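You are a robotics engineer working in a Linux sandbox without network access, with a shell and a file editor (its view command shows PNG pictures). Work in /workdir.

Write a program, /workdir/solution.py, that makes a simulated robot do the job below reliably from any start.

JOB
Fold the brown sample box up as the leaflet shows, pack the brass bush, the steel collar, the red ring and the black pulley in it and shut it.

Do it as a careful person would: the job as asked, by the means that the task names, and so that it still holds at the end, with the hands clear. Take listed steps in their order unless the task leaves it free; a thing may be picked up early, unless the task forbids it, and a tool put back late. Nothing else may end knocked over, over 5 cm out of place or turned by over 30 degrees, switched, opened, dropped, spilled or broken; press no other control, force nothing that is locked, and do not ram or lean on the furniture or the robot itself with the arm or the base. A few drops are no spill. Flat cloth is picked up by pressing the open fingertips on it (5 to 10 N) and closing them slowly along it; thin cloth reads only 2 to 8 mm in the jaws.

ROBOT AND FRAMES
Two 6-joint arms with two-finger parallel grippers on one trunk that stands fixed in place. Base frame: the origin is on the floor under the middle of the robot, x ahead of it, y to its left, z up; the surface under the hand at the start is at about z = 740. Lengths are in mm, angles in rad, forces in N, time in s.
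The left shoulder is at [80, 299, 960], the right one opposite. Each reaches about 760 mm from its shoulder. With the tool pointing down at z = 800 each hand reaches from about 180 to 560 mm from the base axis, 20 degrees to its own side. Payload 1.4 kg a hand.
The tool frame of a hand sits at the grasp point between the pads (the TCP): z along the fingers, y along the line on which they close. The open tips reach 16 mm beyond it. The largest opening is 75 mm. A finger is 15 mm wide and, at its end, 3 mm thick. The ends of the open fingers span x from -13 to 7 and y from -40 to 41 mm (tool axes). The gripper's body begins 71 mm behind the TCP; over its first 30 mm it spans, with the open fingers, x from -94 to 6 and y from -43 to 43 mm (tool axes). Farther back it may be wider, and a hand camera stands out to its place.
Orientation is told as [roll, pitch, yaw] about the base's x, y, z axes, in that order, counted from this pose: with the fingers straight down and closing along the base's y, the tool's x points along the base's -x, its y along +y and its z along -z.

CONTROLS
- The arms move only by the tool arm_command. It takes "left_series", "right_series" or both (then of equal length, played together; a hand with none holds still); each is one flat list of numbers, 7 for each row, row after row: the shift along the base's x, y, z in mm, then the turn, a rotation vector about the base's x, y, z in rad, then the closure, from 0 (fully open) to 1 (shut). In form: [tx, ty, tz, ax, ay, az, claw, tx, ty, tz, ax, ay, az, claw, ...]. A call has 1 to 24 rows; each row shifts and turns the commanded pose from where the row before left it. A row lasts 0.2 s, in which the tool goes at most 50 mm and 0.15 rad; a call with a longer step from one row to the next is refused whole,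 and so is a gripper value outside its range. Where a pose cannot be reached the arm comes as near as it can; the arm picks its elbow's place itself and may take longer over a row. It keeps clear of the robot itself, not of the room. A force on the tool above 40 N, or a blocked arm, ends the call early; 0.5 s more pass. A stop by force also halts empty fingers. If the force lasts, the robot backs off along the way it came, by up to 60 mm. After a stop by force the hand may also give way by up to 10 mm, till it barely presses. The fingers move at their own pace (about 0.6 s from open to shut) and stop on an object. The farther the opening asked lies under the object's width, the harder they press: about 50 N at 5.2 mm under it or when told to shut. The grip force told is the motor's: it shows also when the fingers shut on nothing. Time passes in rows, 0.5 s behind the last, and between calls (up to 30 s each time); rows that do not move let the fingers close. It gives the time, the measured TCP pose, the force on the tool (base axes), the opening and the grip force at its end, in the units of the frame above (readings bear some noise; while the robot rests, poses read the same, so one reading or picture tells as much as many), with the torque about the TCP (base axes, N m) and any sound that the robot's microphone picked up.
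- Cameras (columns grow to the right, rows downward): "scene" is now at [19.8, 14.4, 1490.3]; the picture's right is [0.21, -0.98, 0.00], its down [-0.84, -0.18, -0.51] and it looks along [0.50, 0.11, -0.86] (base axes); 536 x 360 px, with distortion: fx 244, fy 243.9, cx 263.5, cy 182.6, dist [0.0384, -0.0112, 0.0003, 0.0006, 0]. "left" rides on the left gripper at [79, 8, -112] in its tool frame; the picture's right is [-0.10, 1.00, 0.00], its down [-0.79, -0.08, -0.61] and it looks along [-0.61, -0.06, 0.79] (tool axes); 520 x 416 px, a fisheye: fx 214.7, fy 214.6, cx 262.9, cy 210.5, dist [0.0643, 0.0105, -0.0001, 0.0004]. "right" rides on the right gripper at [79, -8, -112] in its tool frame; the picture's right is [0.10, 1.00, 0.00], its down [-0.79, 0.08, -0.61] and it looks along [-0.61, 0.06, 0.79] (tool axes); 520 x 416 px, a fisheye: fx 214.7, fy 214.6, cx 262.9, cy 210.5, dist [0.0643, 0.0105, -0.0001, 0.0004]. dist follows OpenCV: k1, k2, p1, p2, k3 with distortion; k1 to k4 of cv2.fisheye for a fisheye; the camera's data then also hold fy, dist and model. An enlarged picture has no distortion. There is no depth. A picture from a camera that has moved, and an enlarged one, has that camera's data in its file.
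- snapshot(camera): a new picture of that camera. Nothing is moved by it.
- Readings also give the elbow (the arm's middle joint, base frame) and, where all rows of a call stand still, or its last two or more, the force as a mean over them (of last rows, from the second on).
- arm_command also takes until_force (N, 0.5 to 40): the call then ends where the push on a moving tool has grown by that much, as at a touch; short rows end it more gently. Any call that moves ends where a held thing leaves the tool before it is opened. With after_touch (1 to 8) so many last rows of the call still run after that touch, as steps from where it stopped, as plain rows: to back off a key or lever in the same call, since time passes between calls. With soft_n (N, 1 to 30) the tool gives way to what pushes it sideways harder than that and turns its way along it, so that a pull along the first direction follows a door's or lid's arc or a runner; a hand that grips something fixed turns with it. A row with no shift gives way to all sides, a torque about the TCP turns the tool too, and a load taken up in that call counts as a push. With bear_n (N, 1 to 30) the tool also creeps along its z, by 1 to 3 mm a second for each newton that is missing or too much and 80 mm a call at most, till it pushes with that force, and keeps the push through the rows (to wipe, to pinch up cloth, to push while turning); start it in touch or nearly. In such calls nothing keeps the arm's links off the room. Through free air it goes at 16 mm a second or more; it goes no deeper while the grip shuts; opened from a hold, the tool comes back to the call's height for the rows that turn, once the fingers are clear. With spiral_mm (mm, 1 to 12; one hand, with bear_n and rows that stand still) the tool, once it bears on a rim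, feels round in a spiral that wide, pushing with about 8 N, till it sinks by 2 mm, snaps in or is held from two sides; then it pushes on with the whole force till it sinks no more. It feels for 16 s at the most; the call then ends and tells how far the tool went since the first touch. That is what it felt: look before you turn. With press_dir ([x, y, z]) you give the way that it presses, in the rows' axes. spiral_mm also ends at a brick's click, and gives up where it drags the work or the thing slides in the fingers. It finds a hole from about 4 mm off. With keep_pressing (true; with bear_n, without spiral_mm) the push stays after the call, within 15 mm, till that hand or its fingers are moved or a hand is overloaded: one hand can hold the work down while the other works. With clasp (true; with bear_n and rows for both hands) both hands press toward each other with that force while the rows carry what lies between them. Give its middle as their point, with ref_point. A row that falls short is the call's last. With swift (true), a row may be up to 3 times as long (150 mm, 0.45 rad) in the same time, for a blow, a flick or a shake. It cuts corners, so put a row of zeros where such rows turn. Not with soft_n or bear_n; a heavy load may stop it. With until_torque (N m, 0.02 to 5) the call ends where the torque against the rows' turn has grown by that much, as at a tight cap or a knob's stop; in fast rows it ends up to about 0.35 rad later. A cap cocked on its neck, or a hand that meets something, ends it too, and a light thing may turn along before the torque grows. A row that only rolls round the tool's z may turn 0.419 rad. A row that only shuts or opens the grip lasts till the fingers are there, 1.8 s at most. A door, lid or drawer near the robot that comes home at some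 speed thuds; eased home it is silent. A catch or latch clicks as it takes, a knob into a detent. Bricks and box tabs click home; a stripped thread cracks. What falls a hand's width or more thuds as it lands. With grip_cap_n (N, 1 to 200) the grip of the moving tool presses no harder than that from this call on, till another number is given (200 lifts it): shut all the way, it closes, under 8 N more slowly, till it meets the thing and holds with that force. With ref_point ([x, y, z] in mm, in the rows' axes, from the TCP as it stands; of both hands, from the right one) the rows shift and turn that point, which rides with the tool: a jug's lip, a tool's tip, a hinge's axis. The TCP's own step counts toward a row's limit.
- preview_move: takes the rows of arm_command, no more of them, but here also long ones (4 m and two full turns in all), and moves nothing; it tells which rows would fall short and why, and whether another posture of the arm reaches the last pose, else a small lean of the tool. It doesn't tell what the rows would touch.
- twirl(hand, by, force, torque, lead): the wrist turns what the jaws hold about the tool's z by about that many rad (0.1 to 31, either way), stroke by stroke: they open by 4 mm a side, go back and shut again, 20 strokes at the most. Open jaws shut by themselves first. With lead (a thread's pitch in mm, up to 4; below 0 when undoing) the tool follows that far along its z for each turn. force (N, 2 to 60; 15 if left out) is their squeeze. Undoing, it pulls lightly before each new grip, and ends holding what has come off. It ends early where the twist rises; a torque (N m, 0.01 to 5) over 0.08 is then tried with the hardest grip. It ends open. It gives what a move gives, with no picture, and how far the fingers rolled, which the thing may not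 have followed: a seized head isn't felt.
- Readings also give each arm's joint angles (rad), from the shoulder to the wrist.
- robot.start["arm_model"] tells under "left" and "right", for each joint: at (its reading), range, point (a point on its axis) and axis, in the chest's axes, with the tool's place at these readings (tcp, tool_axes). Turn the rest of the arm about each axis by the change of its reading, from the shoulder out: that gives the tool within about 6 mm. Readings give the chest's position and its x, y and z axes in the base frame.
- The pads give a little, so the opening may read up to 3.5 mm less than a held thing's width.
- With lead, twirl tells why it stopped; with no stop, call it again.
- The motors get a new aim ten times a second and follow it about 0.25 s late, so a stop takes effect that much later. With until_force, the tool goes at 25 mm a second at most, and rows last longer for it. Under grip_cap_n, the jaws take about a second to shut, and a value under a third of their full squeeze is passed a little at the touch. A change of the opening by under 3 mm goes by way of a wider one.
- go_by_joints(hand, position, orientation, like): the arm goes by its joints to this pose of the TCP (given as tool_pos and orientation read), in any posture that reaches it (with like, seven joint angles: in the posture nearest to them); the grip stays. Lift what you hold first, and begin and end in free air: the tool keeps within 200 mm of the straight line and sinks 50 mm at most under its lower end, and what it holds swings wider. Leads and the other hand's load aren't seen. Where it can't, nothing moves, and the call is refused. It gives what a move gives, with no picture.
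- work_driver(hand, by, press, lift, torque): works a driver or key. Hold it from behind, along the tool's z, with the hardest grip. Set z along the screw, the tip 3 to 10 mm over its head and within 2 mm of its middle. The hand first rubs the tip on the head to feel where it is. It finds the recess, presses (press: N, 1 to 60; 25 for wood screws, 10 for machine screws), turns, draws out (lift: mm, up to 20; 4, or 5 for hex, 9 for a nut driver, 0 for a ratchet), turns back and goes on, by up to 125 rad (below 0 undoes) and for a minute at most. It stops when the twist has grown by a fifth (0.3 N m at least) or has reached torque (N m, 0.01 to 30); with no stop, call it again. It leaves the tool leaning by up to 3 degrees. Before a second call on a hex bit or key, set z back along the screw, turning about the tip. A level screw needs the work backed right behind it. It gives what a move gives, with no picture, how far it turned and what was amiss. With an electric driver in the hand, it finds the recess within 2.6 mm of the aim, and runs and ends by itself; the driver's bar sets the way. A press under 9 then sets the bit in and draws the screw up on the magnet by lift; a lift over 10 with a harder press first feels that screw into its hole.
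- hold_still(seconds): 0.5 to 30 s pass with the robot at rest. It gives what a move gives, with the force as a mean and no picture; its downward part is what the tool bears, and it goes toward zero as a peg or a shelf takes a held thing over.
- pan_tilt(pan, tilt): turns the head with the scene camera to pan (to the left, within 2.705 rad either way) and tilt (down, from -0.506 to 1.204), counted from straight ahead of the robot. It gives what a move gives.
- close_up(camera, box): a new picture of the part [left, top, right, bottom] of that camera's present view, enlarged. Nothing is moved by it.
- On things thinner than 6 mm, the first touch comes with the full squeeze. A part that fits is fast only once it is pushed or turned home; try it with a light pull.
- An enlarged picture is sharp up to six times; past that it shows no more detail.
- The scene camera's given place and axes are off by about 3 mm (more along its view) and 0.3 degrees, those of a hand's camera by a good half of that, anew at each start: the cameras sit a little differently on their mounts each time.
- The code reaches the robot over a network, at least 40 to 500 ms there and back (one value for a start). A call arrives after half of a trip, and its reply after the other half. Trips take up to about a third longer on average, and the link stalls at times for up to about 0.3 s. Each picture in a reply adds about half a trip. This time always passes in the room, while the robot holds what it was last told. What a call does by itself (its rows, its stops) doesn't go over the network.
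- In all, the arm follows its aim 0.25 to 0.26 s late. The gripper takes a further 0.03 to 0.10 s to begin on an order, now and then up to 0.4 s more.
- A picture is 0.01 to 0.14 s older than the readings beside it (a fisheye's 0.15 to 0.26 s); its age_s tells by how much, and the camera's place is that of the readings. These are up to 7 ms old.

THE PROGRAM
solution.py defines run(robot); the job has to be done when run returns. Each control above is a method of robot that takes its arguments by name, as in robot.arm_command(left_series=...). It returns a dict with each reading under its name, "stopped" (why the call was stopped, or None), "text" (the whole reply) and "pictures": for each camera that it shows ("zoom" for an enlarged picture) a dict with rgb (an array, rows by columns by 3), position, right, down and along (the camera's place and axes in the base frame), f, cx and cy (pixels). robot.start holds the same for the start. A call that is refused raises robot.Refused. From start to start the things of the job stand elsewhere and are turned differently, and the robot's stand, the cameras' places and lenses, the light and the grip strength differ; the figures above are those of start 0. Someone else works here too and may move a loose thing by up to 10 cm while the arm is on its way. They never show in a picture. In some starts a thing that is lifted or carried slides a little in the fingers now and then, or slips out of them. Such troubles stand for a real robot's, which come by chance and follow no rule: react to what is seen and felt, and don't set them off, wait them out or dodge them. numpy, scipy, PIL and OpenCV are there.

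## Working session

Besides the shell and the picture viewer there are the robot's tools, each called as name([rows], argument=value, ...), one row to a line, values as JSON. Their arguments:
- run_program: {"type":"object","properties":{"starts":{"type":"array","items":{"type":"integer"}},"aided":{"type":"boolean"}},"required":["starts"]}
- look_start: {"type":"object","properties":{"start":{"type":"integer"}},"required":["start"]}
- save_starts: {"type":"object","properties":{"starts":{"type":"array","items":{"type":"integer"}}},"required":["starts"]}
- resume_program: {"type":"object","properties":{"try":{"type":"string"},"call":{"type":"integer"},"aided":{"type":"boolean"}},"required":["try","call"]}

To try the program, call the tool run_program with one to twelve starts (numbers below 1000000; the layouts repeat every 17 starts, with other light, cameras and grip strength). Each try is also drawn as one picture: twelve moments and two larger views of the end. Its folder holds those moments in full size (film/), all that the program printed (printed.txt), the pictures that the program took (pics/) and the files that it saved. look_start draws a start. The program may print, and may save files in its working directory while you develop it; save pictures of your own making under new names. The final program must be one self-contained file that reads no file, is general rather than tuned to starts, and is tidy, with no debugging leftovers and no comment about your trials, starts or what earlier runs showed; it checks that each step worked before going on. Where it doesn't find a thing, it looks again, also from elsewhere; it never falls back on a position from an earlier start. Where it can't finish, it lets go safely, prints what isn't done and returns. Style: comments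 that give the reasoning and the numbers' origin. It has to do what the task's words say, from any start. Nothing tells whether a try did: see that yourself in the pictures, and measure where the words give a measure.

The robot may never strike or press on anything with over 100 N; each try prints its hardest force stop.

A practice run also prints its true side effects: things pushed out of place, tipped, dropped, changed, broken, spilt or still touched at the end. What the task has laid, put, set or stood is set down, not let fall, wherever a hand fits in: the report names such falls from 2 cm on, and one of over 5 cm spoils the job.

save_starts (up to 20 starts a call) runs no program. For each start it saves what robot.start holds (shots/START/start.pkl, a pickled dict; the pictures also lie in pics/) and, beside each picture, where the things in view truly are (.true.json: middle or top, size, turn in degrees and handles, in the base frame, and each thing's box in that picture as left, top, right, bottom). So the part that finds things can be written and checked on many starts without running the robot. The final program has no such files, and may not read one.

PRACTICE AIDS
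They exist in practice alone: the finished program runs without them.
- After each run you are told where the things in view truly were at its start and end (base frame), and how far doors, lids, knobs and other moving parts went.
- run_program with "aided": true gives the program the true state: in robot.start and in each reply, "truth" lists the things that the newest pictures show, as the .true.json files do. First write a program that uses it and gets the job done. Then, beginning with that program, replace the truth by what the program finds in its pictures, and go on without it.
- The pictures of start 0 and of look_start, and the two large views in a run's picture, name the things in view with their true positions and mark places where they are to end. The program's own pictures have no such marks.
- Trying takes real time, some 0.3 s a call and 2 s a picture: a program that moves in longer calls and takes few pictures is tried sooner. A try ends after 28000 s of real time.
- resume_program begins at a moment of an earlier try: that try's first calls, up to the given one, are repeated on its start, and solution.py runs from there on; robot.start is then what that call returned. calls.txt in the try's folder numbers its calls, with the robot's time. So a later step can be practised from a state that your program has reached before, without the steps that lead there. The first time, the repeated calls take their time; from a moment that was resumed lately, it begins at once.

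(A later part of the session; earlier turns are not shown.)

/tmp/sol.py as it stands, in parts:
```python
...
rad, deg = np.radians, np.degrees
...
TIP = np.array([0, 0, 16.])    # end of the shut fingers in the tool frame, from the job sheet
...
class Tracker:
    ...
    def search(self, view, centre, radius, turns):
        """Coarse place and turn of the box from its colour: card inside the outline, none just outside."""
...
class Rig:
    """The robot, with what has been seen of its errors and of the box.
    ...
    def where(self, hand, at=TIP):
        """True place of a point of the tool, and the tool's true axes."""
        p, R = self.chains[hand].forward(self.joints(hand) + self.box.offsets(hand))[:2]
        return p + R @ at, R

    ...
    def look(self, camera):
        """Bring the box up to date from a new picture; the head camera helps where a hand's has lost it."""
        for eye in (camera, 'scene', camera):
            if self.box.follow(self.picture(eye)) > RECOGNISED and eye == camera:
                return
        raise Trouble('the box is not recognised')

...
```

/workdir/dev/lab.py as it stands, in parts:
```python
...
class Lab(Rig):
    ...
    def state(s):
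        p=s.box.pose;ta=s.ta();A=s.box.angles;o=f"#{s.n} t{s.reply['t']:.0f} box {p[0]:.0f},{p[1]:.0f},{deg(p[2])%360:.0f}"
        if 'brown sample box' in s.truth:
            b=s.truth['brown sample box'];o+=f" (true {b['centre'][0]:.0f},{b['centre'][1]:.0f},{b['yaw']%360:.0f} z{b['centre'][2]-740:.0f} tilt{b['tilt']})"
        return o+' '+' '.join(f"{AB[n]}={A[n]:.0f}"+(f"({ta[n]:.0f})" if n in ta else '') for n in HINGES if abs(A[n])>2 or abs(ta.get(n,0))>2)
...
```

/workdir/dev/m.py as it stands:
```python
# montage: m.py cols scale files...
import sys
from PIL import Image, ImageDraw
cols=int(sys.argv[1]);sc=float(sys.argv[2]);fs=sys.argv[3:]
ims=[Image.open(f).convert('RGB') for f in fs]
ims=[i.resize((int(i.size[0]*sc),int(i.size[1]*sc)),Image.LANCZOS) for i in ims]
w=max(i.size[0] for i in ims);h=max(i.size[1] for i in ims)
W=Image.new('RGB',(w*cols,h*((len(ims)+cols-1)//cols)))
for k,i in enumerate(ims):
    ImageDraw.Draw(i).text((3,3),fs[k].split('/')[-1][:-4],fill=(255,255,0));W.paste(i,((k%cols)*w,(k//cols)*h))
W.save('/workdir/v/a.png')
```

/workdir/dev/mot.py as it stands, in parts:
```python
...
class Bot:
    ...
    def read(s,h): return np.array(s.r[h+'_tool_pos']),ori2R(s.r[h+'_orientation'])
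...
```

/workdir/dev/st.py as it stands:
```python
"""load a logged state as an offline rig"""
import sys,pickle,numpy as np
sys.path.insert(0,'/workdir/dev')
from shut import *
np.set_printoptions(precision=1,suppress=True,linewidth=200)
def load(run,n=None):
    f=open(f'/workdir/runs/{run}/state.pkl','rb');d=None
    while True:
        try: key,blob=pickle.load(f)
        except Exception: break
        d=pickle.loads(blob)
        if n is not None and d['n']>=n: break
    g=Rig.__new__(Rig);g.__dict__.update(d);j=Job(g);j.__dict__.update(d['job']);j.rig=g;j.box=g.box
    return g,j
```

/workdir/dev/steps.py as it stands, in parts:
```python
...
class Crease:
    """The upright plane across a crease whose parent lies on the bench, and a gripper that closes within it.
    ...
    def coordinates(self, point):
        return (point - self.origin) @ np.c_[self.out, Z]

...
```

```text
truly, parts that move: brown sample box left front ear turns from 90 (shut) to 0 (open) degrees: -0 at the start, -4.3 to 137.2 on the way, 89.6 at the end; brown sample box left side turns from 90 (shut) to 0 (open) degrees: 0 at the start, 0 to 137.6 on the way, 88.7 at the end; brown sample box front wall turns from 90 (shut) to 0 (open) degrees: -0 at the start, -0.9 to 91.8 on the way, 89.5 at the end; brown sample box wall top turns from 90 (shut) to 0 (open) degrees: -0 at the start, -0.2 to 97.2 on the way, 79.5 at the end; brown sample box inner wall turns from 90 (shut) to 0 (open) degrees: 0 at the start, 0 to 109.4 on the way, 99.5 at the end; brown sample box left back ear turns from 90 (shut) to 0 (open) degrees: 0 at the start, -4.5 to 135.1 on the way, 75.5 at the end; brown sample box back wall turns from 90 (shut) to 0 (open) degrees: -0 at the start, -1.9 to 1 on the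 way, -0.1 at the end; brown sample box right front ear turns from 90 (shut) to 0 (open) degrees: -0 at the start, -5.9 to 138.1 on the way, 89.6 at the end
Stopped (the wing+ is not flat between the fingers). Not done: raising the wings and the flap, raising the back wall, packing the parts, shutting the lid.
```

```bash
cd /workdir; cp solution.py dev/solution_093.py; grep -h -B3 "not flat" runs/091_*/log.txt | grep -v TROUBLE | cut -c1-190 | sed -E 's/fr=.*be\+=[0-9()]+//'; echo; grep -hE " (caught|pinched) (wing|flap|side)" runs/091_*/log.txt | awk '{k=$3; if($2=="caught"){c=$4" "$5; a=$NF} else print k, c, a, "->", $4,$5,$NF}' | sort | column -c 200
```

```text
  look left 1.00 170 d0 #411 t661 box 379,-126,356 (true 385,-126,356 z2 tilt0)  s-=88(89) fe-=89(90) be-=77(76) w-=42(41)
    414 caught wing- w4.4 g12 F [-1.6  0.7  0.5] M [-0.3 -1.3  0. ] w-=75.3
    416 pinched wing- w0.0 g42 F [ 0.2 -0.5  0.5] M [-0.3 -0.1  0. ] w-=35.5
--
    124 caught side+ w4.5 g11 F [-0.8  0.   4.7] M [-0.3 -1.8  0.4] s+=76.8
   > 125 left hand out of reach, approached as far as the arm can: row 1 (row 1: the arm can't take that pose from this posture; short by 0.0 mm and 0.052 rad)
    126 pinched side+ w0.0 g44 F [ 0.8  1.  -0.6] M [-0.4 -0.2  0. ] s+=42.0
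--
  look right 0.93 151 d133 #386 t701 box 399,128,180 (true 397,125,179 z2 tilt0)  w+=40(40) s-=90(89) fe-=90(90) be-=77(77)
    389 caught wing+ w6.2 g18 F [-1.   1.6  3.6] M [ 0.  -1.6 -0.4] w+=56.6
    391 pinched wing+ w0.0 g43 F [-1.6  0.1  0.3] M [ 0.1 -0.1  0.3] w+=30.7
--
  look left 0.99 158 d0 #193 t331 box 367,138,181 (true 369,138,181 z2 tilt0) s+=80(79) s-=41(40)
    196 caught side- w5.5 g12 F [ 2.1 -0.9  1.9] M [0.5 0.9 0.7] s-=44.4
    198 pinched side- w0.0 g45 F [ 1.4 -0.7  1.2] M [-0.2  0.  -0.1] s-=33.2
--
  look left 1.00 188 d0 #371 t613 box 397,-131,2 (true 403,-128,3 z2 tilt0)  s-=89(89) fe-=90(90) be-=77(76) w-=42(41)
    374 caught wing- w5.0 g12 F [-1.3  0.4  0.3] M [ 0.  -1.4 -0.2] w-=70.9
    376 pinched wing- w0.0 g42 F [-0.2  0.5 -0.7] M [ 0.   0.  -0.5] w-=31.4
--
  look right 1.00 185 d0 #356 t564 box 394,131,179 (true 388,130,179 z2 tilt0)  w+=41(40) s-=90(89) fe-=90(90) be-=76(76)
    359 caught wing+ w4.9 g12 F [-1.7  0.5  2.7] M [ 0.3 -1.6 -0.4] w+=73.2
    361 pinched wing+ w0.0 g40 F [1.2 1.  0.5] M [0.1 0.  0. ] w+=31.2
--
  look right 0.99 183 d0 #374 t590 box 400,127,178 (true 414,123,177 z2 tilt0)  w+=45(44) s-=90(89) fe-=90(90) be-=77(76)
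    377 caught wing+ w5.5 g11 F [-0.1 -1.6  4.5] M [ 0.  -1.3  0.1] w+=71.8
    379 pinched wing+ w0.0 g42 F [-0.5 -0.4 -0.4] M [ 0.1 -0.6  0. ] w+=34.0
bash: column: command not found
```

```bash
cd /workdir; ls runs/093_start213 runs/093_start213/pics | tail -30; tail -75 runs/093_start213/calls.txt | awk '{printf "%s:%s ", $1, substr($4,1,4)}'; echo;  tail -75 runs/093_start215/calls.txt | awk '{printf "%s:%s ", $1, substr($4,1,4)}'
```

```text
525_right.json
525_right.png
527_right.json
527_right.png
540_right.json
540_right.png
542_right.json
542_right.png
560_right.json
560_right.png
562_right.json
562_right.png
574_right.json
574_right.png
576_right.json
576_right.png
589_right.json
589_right.png
591_right.json
591_right.png
605_right.json
605_right.png
607_right.json
607_right.png
622_scene.json
622_scene.png
623_left.json
623_left.png
624_right.json
624_right.png
497:arm_ 498:arm_ 499:hold 500:arm_ 501:arm_ 502:arm_ 503:arm_ 504:arm_ 505:hold 506:arm_ 507:arm_ 508:arm_ 509:snap 510:arm_ 511:snap 512:arm_ 513:arm_ 514:arm_ 515:arm_ 516:arm_ 517:arm_ 518:arm_ 519:hold 520:arm_ 521:arm_ 522:arm_ 523:snap 524:arm_ 525:snap 526:arm_ 527:arm_ 528:arm_ 529:arm_ 530:arm_ 531:arm_ 532:arm_ 533:hold 534:arm_ 535:arm_ 536:arm_ 537:snap 538:arm_ 539:snap 540:arm_ 541:arm_ 542:arm_ 543:arm_ 544:arm_ 545:arm_ 546:hold 547:arm_ 548:arm_ 549:arm_ 550:arm_ 551:arm_ 552:arm_ 553:snap 554:arm_ 555:snap 556:arm_ 557:arm_ 558:arm_ 559:arm_ 560:arm_ 561:arm_ 562:arm_ 563:arm_ 564:arm_ 565:arm_ 566:arm_ 567:arm_ 568:arm_ 569:snap 570:snap 571:snap 
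429:arm_ 430:arm_ 431:arm_ 432:arm_ 433:arm_ 434:arm_ 435:arm_ 436:arm_ 437:arm_ 438:arm_ 439:arm_ 440:arm_ 441:snap 442:snap 443:snap 444:arm_ 445:snap 446:snap 447:arm_ 448:arm_ 449:arm_ 450:snap 451:arm_ 452:snap 453:arm_ 454:arm_ 455:snap 456:arm_ 457:snap 458:arm_ 459:arm_ 460:arm_ 461:arm_ 462:arm_ 463:arm_ 464:arm_ 465:arm_ 466:arm_ 467:arm_ 468:arm_ 469:arm_ 470:arm_ 471:arm_ 472:arm_ 473:snap 474:snap 475:snap 476:arm_ 477:snap 478:snap 479:arm_ 480:arm_ 481:arm_ 482:snap 483:arm_ 484:arm_ 485:snap 486:arm_ 487:snap 488:arm_ 489:arm_ 490:arm_ 491:arm_ 492:arm_ 493:arm_ 494:arm_ 495:arm_ 496:arm_ 497:arm_ 498:arm_ 499:arm_ 500:arm_ 501:snap 502:snap 503:snap 
```

```bash
cd /workdir; grep -hE " (caught|pinched|over) (wing|flap|side)" runs/091_*/log.txt runs/090_*/log.txt | python3 -c "
import sys,re
rows=[];cur=None
for l in sys.stdin:
    t=l.split();k=t[1];n=t[2];ab={'wing':'w','side':'s','flap':'fl'}[n[:4]]+(n[4:] if n!='flap' else '')
    m=re.search(re.escape(' '+ab)+r'=([-\d.]+)',l);a=float(m[1]) if m else -1
    if k=='caught': cur=[n[:4],t[3],t[4],a];rows.append(cur)
    else: cur+=[t[3],t[4],a] if k=='pinched' else [t[3],a]
rows.sort(key=lambda r:(r[0],r[3]))
for r in rows:
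    if r[3]<80 or len(r)<9 or r[-1]<125: print(*r)
print(len(rows))
"; grep -hE "^  look" -A1 runs/091_*/log.txt | grep -c caught; python3 dev/m.py 3 0.85 runs/093_start213/pics/{562,574,576,589,607}_right.png runs/093_start213/pics/622_scene.png
```

```text
flap w5.3 g10 58.4 w3.2 g55 55.5 w0.0 22.4
flap w5.1 g6 68.9 w3.2 g55 49.4 w0.0 27.6
flap w6.6 g6 72.5 w6.6 g6 72.9
flap w5.7 g6 74.8 w5.7 g6 74.8 w2.1 139.6
flap w4.3 g15 76.6 w2.4 g23 85.1 w2.4 139.2
flap w4.8 g8 78.1 w2.4 g16 86.7 w2.6 139.6
flap w4.7 g7 78.7 w4.7 g7 78.7 w2.0 140.9
flap w4.4 g3 84.3 w2.1 g55 89.6
flap w4.4 g2 84.4 w1.9 g59 89.7
flap w4.2 g2 85.3 w2.0 g59 89.7
flap w4.8 g0 85.3 w2.2 g51 89.8
flap w4.7 g0 85.4 w2.2 g51 89.7
flap w4.8 g0 85.6 w2.2 g58 89.9
flap w4.5 g0 85.9 w2.1 g53 89.9
flap w4.8 g0 86.0 w2.2 g52 89.8
flap w4.3 g0 86.2 w2.0 g60 90.0
flap w4.8 g0 86.6 w2.1 g55 89.1
flap w4.8 g0 87.5 w2.2 g50 90.1
flap w3.4 g1 88.6 w2.2 g55 89.8
flap w2.0 g51 89.4 w2.0 g51 89.5
flap w2.0 g53 89.6 w2.0 g53 89.6
flap w2.1 g61 89.8 w2.1 g60 89.8
flap w2.1 g58 89.9 w2.1 g58 89.9
flap w2.1 g60 90.0 w2.1 g59 89.9
flap w2.2 g51 90.2 w2.2 g51 90.1
flap w2.1 g57 90.4 w2.1 g57 90.4
side w5.5 g12 44.4 w0.0 g45 33.2
side w5.8 g13 70.0 w4.9 g60 53.8 w2.0 139.7
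side w4.9 g9 73.6 w4.5 g53 57.9 w1.8 139.0
side w4.5 g11 76.8 w0.0 g44 42.0
side w5.8 g6 77.9 w5.8 g6 77.9 w2.0 137.8
side w6.5 g6 78.9 w6.5 g6 78.9
side w4.9 g7 79.3 w2.6 g20 84.1 w2.5 138.0
side w6.1 g7 79.5 w6.1 g7 79.5
side w4.3 g7 79.8 w2.5 g16 85.0 w2.5 138.1
side w2.3 g32 86.9 w2.3 g32 86.9
wing w6.2 g18 56.6 w0.0 g43 30.7
wing w5.2 g8 65.0 w2.9 g60 63.5 w1.7 138.8
wing w7.1 g7 68.1 w7.1 g7 68.2
wing w5.0 g12 70.9 w0.0 g42 31.4
wing w5.5 g11 71.8 w0.0 g42 34.0
wing w4.3 g24 72.7 w2.2 g57 85.0 w1.9 142.9
wing w4.4 g16 73.0 w4.4 g16 73.0 w2.5 138.0
wing w4.9 g12 73.2 w0.0 g40 31.2
wing w6.7 g7 73.6 w6.7 g7 73.6
wing w4.4 g12 75.3 w0.0 g42 35.5
wing w5.0 g8 77.4 w5.0 g7 77.4 w2.0 139.2
wing w4.9 g8 79.5 w4.9 g8 79.5 w1.8 141.7
125
50
```

View /workdir/v/a.png

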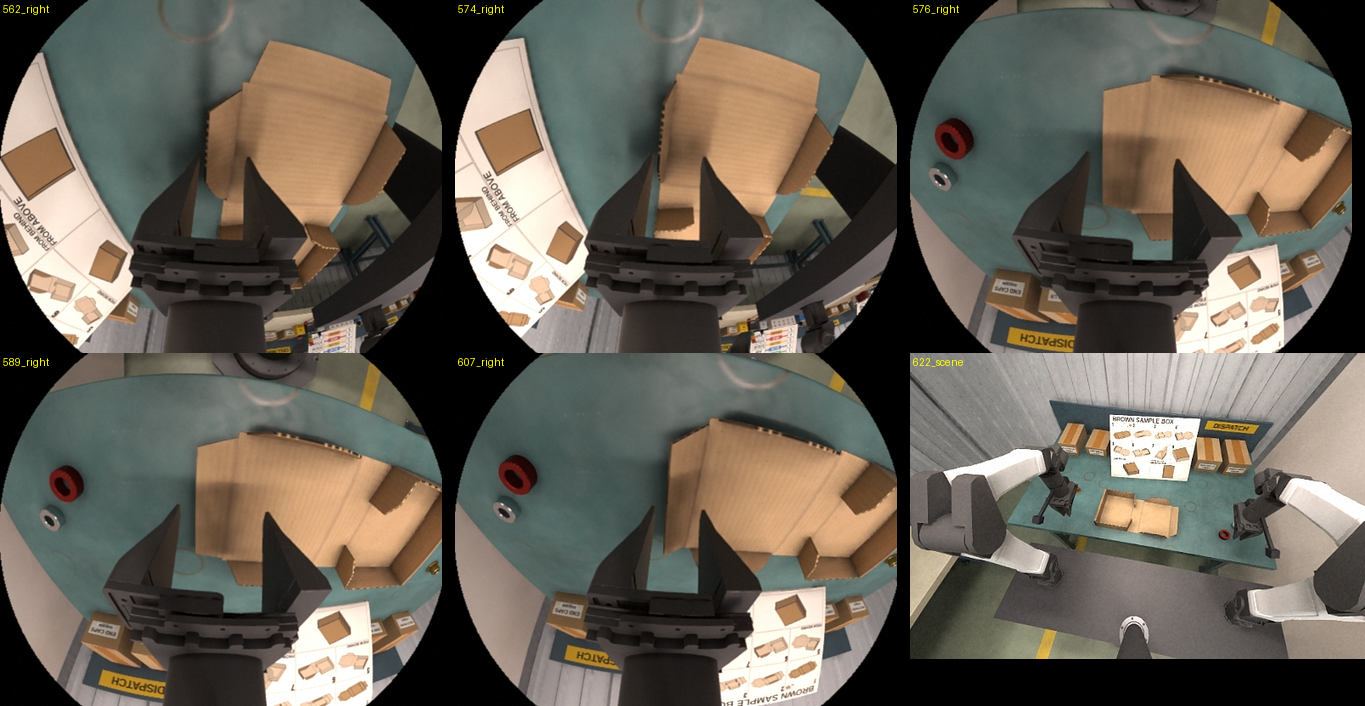

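```bash
cd /workdir; grep -h -B2 -A3 -E "caught.* g(6|7|8|16) " runs/090_*/log.txt | grep -v "^  look" | cut -c1-120 | head -40; cd dev; cat > t48.py <<'E'
"""hold depth statistics: t48.py RUNPREFIX"""
from st import *
import glob,re
rows=[]
for d in sorted(glob.glob(f'/workdir/runs/{sys.argv[1]}_*')):
    S={};f=open(d+'/state.pkl','rb')
    while True:
        try: key,blob=pickle.load(f)
        except Exception: break
        s=pickle.loads(blob);S[s['n']]=s
    L=open(d+'/log.txt').read().split('\n');look=None
    for i,l in enumerate(L):
        m=re.match(r'  look \w+ .*#(\d+)',l)
        if m: look=int(m[1]),l
        t=l.split()
        if len(t)>3 and t[1]=='caught' and t[2]!='inner':
            n=t[2];ab={'wing':'w','side':'s','flap':'fl'}[n[:4]]+(n[4:] if n!='flap' else '')
            a0=re.search(re.escape(' '+ab)+r'=([-\d]+)\(([-\d]+)',look[1]);a=float(re.search(re.escape(' '+ab)+r'=([-\d.]+)',l)[1])
            out=[]
            for k in (look[0]+2,int(t[0])):
                g=Rig.__new__(Rig);g.__dict__.update(S[k]);hand=S[k]['job']['lead' if n[0]=='s' else 'rear']
                c=Crease(g,n,Y);p,R=g.where(hand);pitch=abs(R[2,0])
                out+=list(c.coordinates(g.where(hand,TIP+6*min(1,deg(pitch)/5)*X)[0]))
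            rows.append((a,d[-3:],n,'far' if n[-1]==S[k]['job']['far'] else 'near',a0[1],a0[2],'pitch %.0f'%deg(np.arcsin(pitch)),np.round(out,1),t[3],t[4]))
for r in sorted(rows,key=lambda r:r[0]):
    if int(r[5])<60: print(*r)
E
PYTHONPATH=.:$PYTHONPATH python3 t48.py 091
```

```text
    127 caught side- w3.9 g8 F [-2.1 -0.1  0.8] M [ 1.2 -1.5 -0.7] s-=82.6
    128 pinched side- w3.9 g8 F [-0.7  1.3  1. ] M [ 0.1 -1.5  0.1] s-=82.9
    131 over side- w2.0 g51 F [0.4 0.4 5.3] M [-0.7 -1.  -0.1] fe-=-4.1 s-=137.4 be-=-4.2
--
    268 caught inner w3.1 g7 F [ 0.6 -1.7  0.3] M [ 1.2 -0.4  0.1] to=20.5 in=19.2
    269 pinched inner w3.1 g7 F [-0.4 -1.1  0.7] M [ 1.4 -0.1  0. ] fr=2.1 to=20.5 in=19.2
    270 up r31 front w2.7 g6 F [-0.8 -3.3  0.3] M [-0.5  0.6  0. ] fe-=81.4 s-=76.5 fr=63.3 to=21.7 in=15.9 fe+=81.6
--
    482 caught flap w6.6 g6 F [-0.9  1.   1.3] M [-1.  -0.2 -0.5] fl=72.5
    483 pinched flap w6.6 g6 F [-0.9  1.1  2.5] M [-1.6 -0.1 -0.4] fl=72.9
  !! 483 TROUBLE the flap is not flat between the fingers @ wings:225 stand_up:195 overfold:263 take_hold:250
--
    509 caught flap w4.7 g7 F [-0.8  0.6  2.3] M [-1.3 -0.3 -0.4] fl=78.7
    510 pinched flap w4.7 g7 F [-0.8 -0.2  2.3] M [-1.3 -0.2 -0.2] fl=78.7
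    513 over flap w2.0 g51 F [0.8 1.1 5.2] M [ 0.1  1.5 -0.1] fl=140.9
--
    247 caught inner w2.8 g7 F [-0.2  1.   0.1] M [-0.8 -0.2  0.2] to=13.1 in=28.4
    248 pinched inner w2.8 g7 F [ 0.6  1.7 -0.2] M [-1.3 -0.1  0.1] to=13.1 in=28.4
    249 up r28 front w2.8 g7 F [-3.6  5.1  1.1] M [ 1.  -0.8 -0.4] s+=77.0 fe+=82.9 fr=67.1 to=13.2 in=21.7 fe-=82.1
--
    394 caught wing- w4.9 g8 F [3.5 1.9 3. ] M [-1.2  1.3 -0.8] w-=79.5
    395 pinched wing- w4.9 g8 F [1.4 1.4 2.8] M [ 0.1  1.3 -0.3] w-=79.5
    398 over wing- w1.8 g58 F [-0.1 -0.3  6.4] M [-1.1 -0.9  0.6] w-=141.7
--
    553 caught wing- w7.1 g7 F [-0.8  0.2  1.9] M [ 0.1 -0.8 -0.2] w-=68.1
    554 pinched wing- w7.1 g7 F [-1.4  0.1  1.2] M [ 0.  -0.9  0. ] w-=68.2
  !! 554 TROUBLE the wing- is not flat between the fingers @ wings:225 stand_up:195 overfold:263 take_hold:250
--
    584 caught wing- w4.4 g16 F [-1.4  0.   2.7] M [ 0.  -1.4  0.3] w-=73.0
    585 pinched wing- w4.4 g16 F [-2.2  0.3  3.7] M [ 0.3 -1.4  0.4] w-=73.0
    588 over wing- w2.5 g6 F [ 0.3 -0.7  5.2] M [0.2 0.6 0.4] w-=138.0
   > 590 left hand out of reach, approached as far as the arm can: row 1 (row 1: the arm can't take that pose from this 
--
    683 caught wing+ w6.7 g7 F [ 1.7 -1.4  1.3] M [-0.1  1.1  0.1] w+=73.6
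    684 pinched wing+ w6.7 g7 F [ 2.1 -0.6  2.2] M [-0.4  1.4 -0.1] w+=73.6
  !! 684 TROUBLE the wing+ is not flat between the fingers @ wings:225 stand_up:195 overfold:263 take_hold:250
    step()
--
    198 caught side- w3.5 g6 F [ 0.2 -0.5  2.8] M [-0.6  1.4  0.3] s-=87.1
    199 pinched side- w3.5 g7 F [ 0.9 -0.6  3.1] M [-0.3  1.   0.4] s-=87.1
44.4 146 side- far 41 40 pitch 0 [22.8 19.9  3.8 29.4] w5.5 g12
56.6 144 wing+ near 40 40 pitch 40 [17.1 12.4 -5.8 27.3] w6.2 g18
58.4 130 flap near 47 47 pitch 11 [ 11.8  13.1 -10.6  25.3] w5.3 g10
65.0 150 wing+ near 37 34 pitch 32 [ 19.2  12.1 -11.6  30.3] w5.2 g8
68.9 130 flap near 38 37 pitch 11 [18.2 14.1 -0.6 27.5] w5.1 g6
70.0 150 side+ near 44 44 pitch 10 [20.3 14.3 -6.1 30.8] w5.8 g13
70.9 147 wing- near 42 41 pitch 31 [16.3 12.4 -7.5 25.4] w5.0 g12
71.8 150 wing+ near 45 44 pitch 32 [ 14.   12.1 -10.8  27.7] w5.5 g11
73.2 149 wing+ near 41 40 pitch 32 [17.7 12.1 -8.8 26.8] w4.9 g12
73.6 149 side+ near 45 45 pitch 40 [ 19.4  14.5 -13.6  31.3] w4.9 g9
75.3 130 wing- near 42 41 pitch 40 [16.8 10.5 -9.1 25.2] w4.4 g12
76.6 145 flap near 42 42 pitch 11 [16.1 13.5 -7.3 26.2] w4.3 g15
76.8 144 side+ near 41 42 pitch 32 [ 19.6  12.6 -10.8  31.9] w4.5 g11
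78.1 153 flap near 46 45 pitch 10 [15.  11.6 -4.  24.1] w4.8 g8
79.3 144 side+ near 38 38 pitch 31 [ 22.6  11.9 -10.8  27.8] w4.9 g7
79.8 143 side+ near 45 44 pitch 21 [ 19.6  14.  -14.   28.3] w4.3 g7
80.1 130 flap near 48 47 pitch 11 [13.6 13.  -3.4 22.4] w4.6 g5
80.1 153 wing+ near 44 43 pitch 40 [15.  11.7 -6.9 23.4] w4.8 g7
80.2 143 wing+ near 50 48 pitch 32 [ 13.6  11.3 -11.   22.8] w4.3 g5
80.3 140 flap near 43 42 pitch 22 [15.8 12.7 -6.2 24.9] w4.5 g6
80.3 152 side+ near 45 44 pitch 31 [19.6 13.6 -9.2 27.2] w5.2 g6
80.6 145 wing- far 45 43 pitch 9 [14.8 14.  -1.  24. ] w4.1 g4
80.8 153 wing- far 45 43 pitch 20 [16.1 11.8  2.5 20.3] w4.8 g4
81.4 147 side- near 41 40 pitch 32 [ 20.9  12.7 -13.4  25. ] w4.2 g7
81.8 146 flap near 47 46 pitch 10 [14.6 12.3 -2.4 23.3] w4.1 g6
82.2 147 wing+ far 47 46 pitch 10 [14.3 11.8  1.1 20.3] w4.4 g5
82.2 148 side+ near 44 43 pitch 21 [18.5 14.6 -9.  25.6] w4.4 g6
82.2 149 wing+ near 46 46 pitch 39 [15.  10.6 -4.2 19.6] w4.9 g5
82.4 140 side+ near 48 48 pitch 39 [16.6 16.9 -9.  28.9] w4.2 g7
82.4 146 wing+ near 50 49 pitch 21 [12.7 12.2 -5.2 20.7] w4.1 g5
82.4 149 flap near 47 47 pitch 11 [13.1 11.7 -2.8 20.4] w4.5 g4
82.5 153 side+ near 43 43 pitch 10 [20.8 14.1 -7.1 25.9] w4.1 g7
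82.8 130 side- near 41 40 pitch 32 [ 21.1  12.2 -12.7  20.4] w4.1 g5
82.8 145 side+ near 44 43 pitch 39 [21.6 12.3 -8.  26.2] w4.3 g5
82.8 147 flap near 47 46 pitch 10 [13.8 11.8 -0.8 21.1] w4.2 g5
83.1 140 wing- far 47 46 pitch 0 [15.1 11.8 -1.4 23.2] w3.9 g4
83.2 150 flap near 46 45 pitch 11 [12.7 13.1 -4.3 22.4] w4.3 g3
83.2 152 wing+ near 49 48 pitch 20 [14.1 11.2 -2.1 18.5] w4.4 g4
83.4 143 flap near 48 47 pitch 10 [12.6 13.5 -2.7 21.5] w4.3 g5
83.5 145 side- far 45 45 pitch 0 [17.7 14.3  0.5 30. ] w4.3 g6
83.6 144 flap near 45 44 pitch 21 [13.7 11.2 -3.8 21.1] w4.2 g5
83.7 143 wing- far 42 40 pitch 0 [16.6 12.3  2.4 23.6] w4.3 g6
83.8 130 side+ far 43 43 pitch 0 [18.4 14.3  0.2 30.2] w4.6 g7
83.8 153 side- far 45 45 pitch 0 [20.6 17.9  0.7 27.1] w4.3 g7
84.1 140 side- far 45 46 pitch 0 [19.9 13.9  0.3 23.1] w4.2 g4
84.2 150 side- far 43 43 pitch 0 [23.4 18.4  5.2 30.9] w4.3 g6
84.3 149 side- far 46 46 pitch 0 [16.4 13.1  1.8 22. ] w4.5 g5
84.5 144 side- far 44 44 pitch 1 [18.2 14.9  0.  23.1] w4.4 g4
84.5 152 flap near 47 46 pitch 11 [14.  12.4 -2.  19.9] w4.1 g3
84.7 147 side+ far 40 40 pitch 0 [21.9 12.3  3.9 26.4] w4.2 g5
84.9 143 side- far 44 45 pitch 0 [20.1 15.1  2.8 26.6] w4.3 g4
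85.0 146 wing- far 46 45 pitch 0 [12.7  9.7  2.  19.2] w4.1 g5
85.1 130 wing+ far 48 47 pitch 1 [13.7 12.7  1.7 16.9] w3.9 g4
85.1 152 wing- far 49 47 pitch 0 [14.  15.2  3.2 19.1] w4.4 g3
85.2 144 wing- far 44 42 pitch 0 [15.2 13.4  2.3 22. ] w3.9 g5
85.4 152 side- far 42 42 pitch 0 [19.4 13.2  3.  22.6] w4.1 g4
85.5 146 side- far 44 44 pitch 2 [16.9 14.1 -6.4 11.1] w3.7 g5
85.6 146 side+ near 38 37 pitch 20 [ 23.5  14.1 -13.1  32.2] w2.2 g34
85.7 148 flap near 47 46 pitch 10 [13.3 11.5 -1.6 18.3] w3.8 g4
85.9 150 wing- far 47 46 pitch 1 [13.9 13.9  3.7 22.2] w3.8 g6
86.0 144 wing+ near 52 51 pitch 39 [13.2 12.  -0.8 17.4] w3.6 g4
86.3 148 side- far 42 42 pitch 0 [19.7 14.   1.4 24.5] w3.8 g6
```

```bash
cd /workdir; ls dev; grep -n "def " dev/steps.py
```

```text
__pycache__
boxm.py
build.py
cal.pkl
cal1.py
cal2.py
cam.py
core.py
core_085.bak
core_089.bak
core_091.bak
dbg.py
driver.py
dry.py
ed.py
exp018.py
exp021.py
exp023.py
fl.sh
geo.py
head.txt
kin.py
lab.py
lab_091.bak
last.sh
lg.sh
lid.sh
lint.py
m.py
mot.py
old_front.py
old_lid.py
old_shut.py
parts.py
parts_085.bak
parts_089.bak
parts_091.bak
pv.py
rig.py
rig_089.bak
rig_091.bak
shut.py
shut_085.bak
shut_089.bak
shut_091.bak
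solution_093.py
st.py
steps.py
steps_085.bak
steps_089.bak
steps_091.bak
t1.py
t10.py
t11.py
t12.py
t13.py
t14.py
t15.py
t16.py
t17.py
t18.py
t19.py
t2.py
t20.py
t21.py
t22.py
t23.py
t24.py
t25.py
t26.py
t27.py
t28.py
t29.py
t3.py
t30.py
t31.py
t4.py
t40.py
t41.py
t42.py
t43.py
t44.py
t45.py
t46.py
t47.py
t48.py
t5.py
t6.py
t7.py
t8.py
t9.py
tail.txt
12:def polar(r, degrees):
23:    def __init__(self, rig, name, camera, along=0, pitch=0):
32:    def point(self, outward, up):
35:    def way(self, outward, up):
38:    def coordinates(self, point):
41:    def tool(self, tilt):
44:    def tip(self, outward):
56:    def __init__(self, rig):
62:    def find_box(self):
97:    def own(hand):
101:    def on_box(self, u, v, z, pose=None):
106:    def gap(self, goal):
111:    def believe(self, **angles):
117:    def park(self, *hands):
121:    def draw_back(self, x=340, y=300, lean=40):
126:    def drag(self):
137:        def aims(z, pose=None, force=None):
140:        def pull(h):
171:    def hold_down(self):
185:    def let_go(self, hand):
193:    def across(self, hand, name, poses, along=0):
209:    def bend(self, name):
215:    def span(name):
219:    def expect(self, name, angle, spread=10):
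227:    def roll(self, hand, name, along=0, tilts=(16, 48), goal=44):
253:        def on_tip(a, w, press=0, moment=0, up=CARD / 2, opening=None):
257:        def squeezed(a):
301:    def take_hold(self, hand, name, how, tilt):
306:        def plan():
313:        def pose(r, out):
341:    def overfold(self, hand, name, along):
363:        def at(angle, load, r=r):
378:    def fold_ear(self, name):
384:        def grasp(angle, lean=90, up=0):
416:    def over_front(self):
420:    def raise_front(self):
433:        def at(front, top, inner, force=0, heading=0):
446:    def fold_top(self):
452:        def pose(front, heading, r=0):
485:    def both_tips(self, c, *way):
499:    def roll_in(self, how):
504:        def on_wall(front, bend):
542:    def seat_tabs(self, c):
567:    def lock_front(self):
589:    def over_floor(self, swung):
595:    def hold_ears(self):
610:    def lift_lid(self):
619:        def at(back, lid, flap, outward=0, up=0, r=r):
637:    def on_lid(c, back, lid, r=128, off=0, force=0):
644:    def raise_back(self):
671:    def centre_box(self):
683:    def hold_front(self, goal, camera):
```

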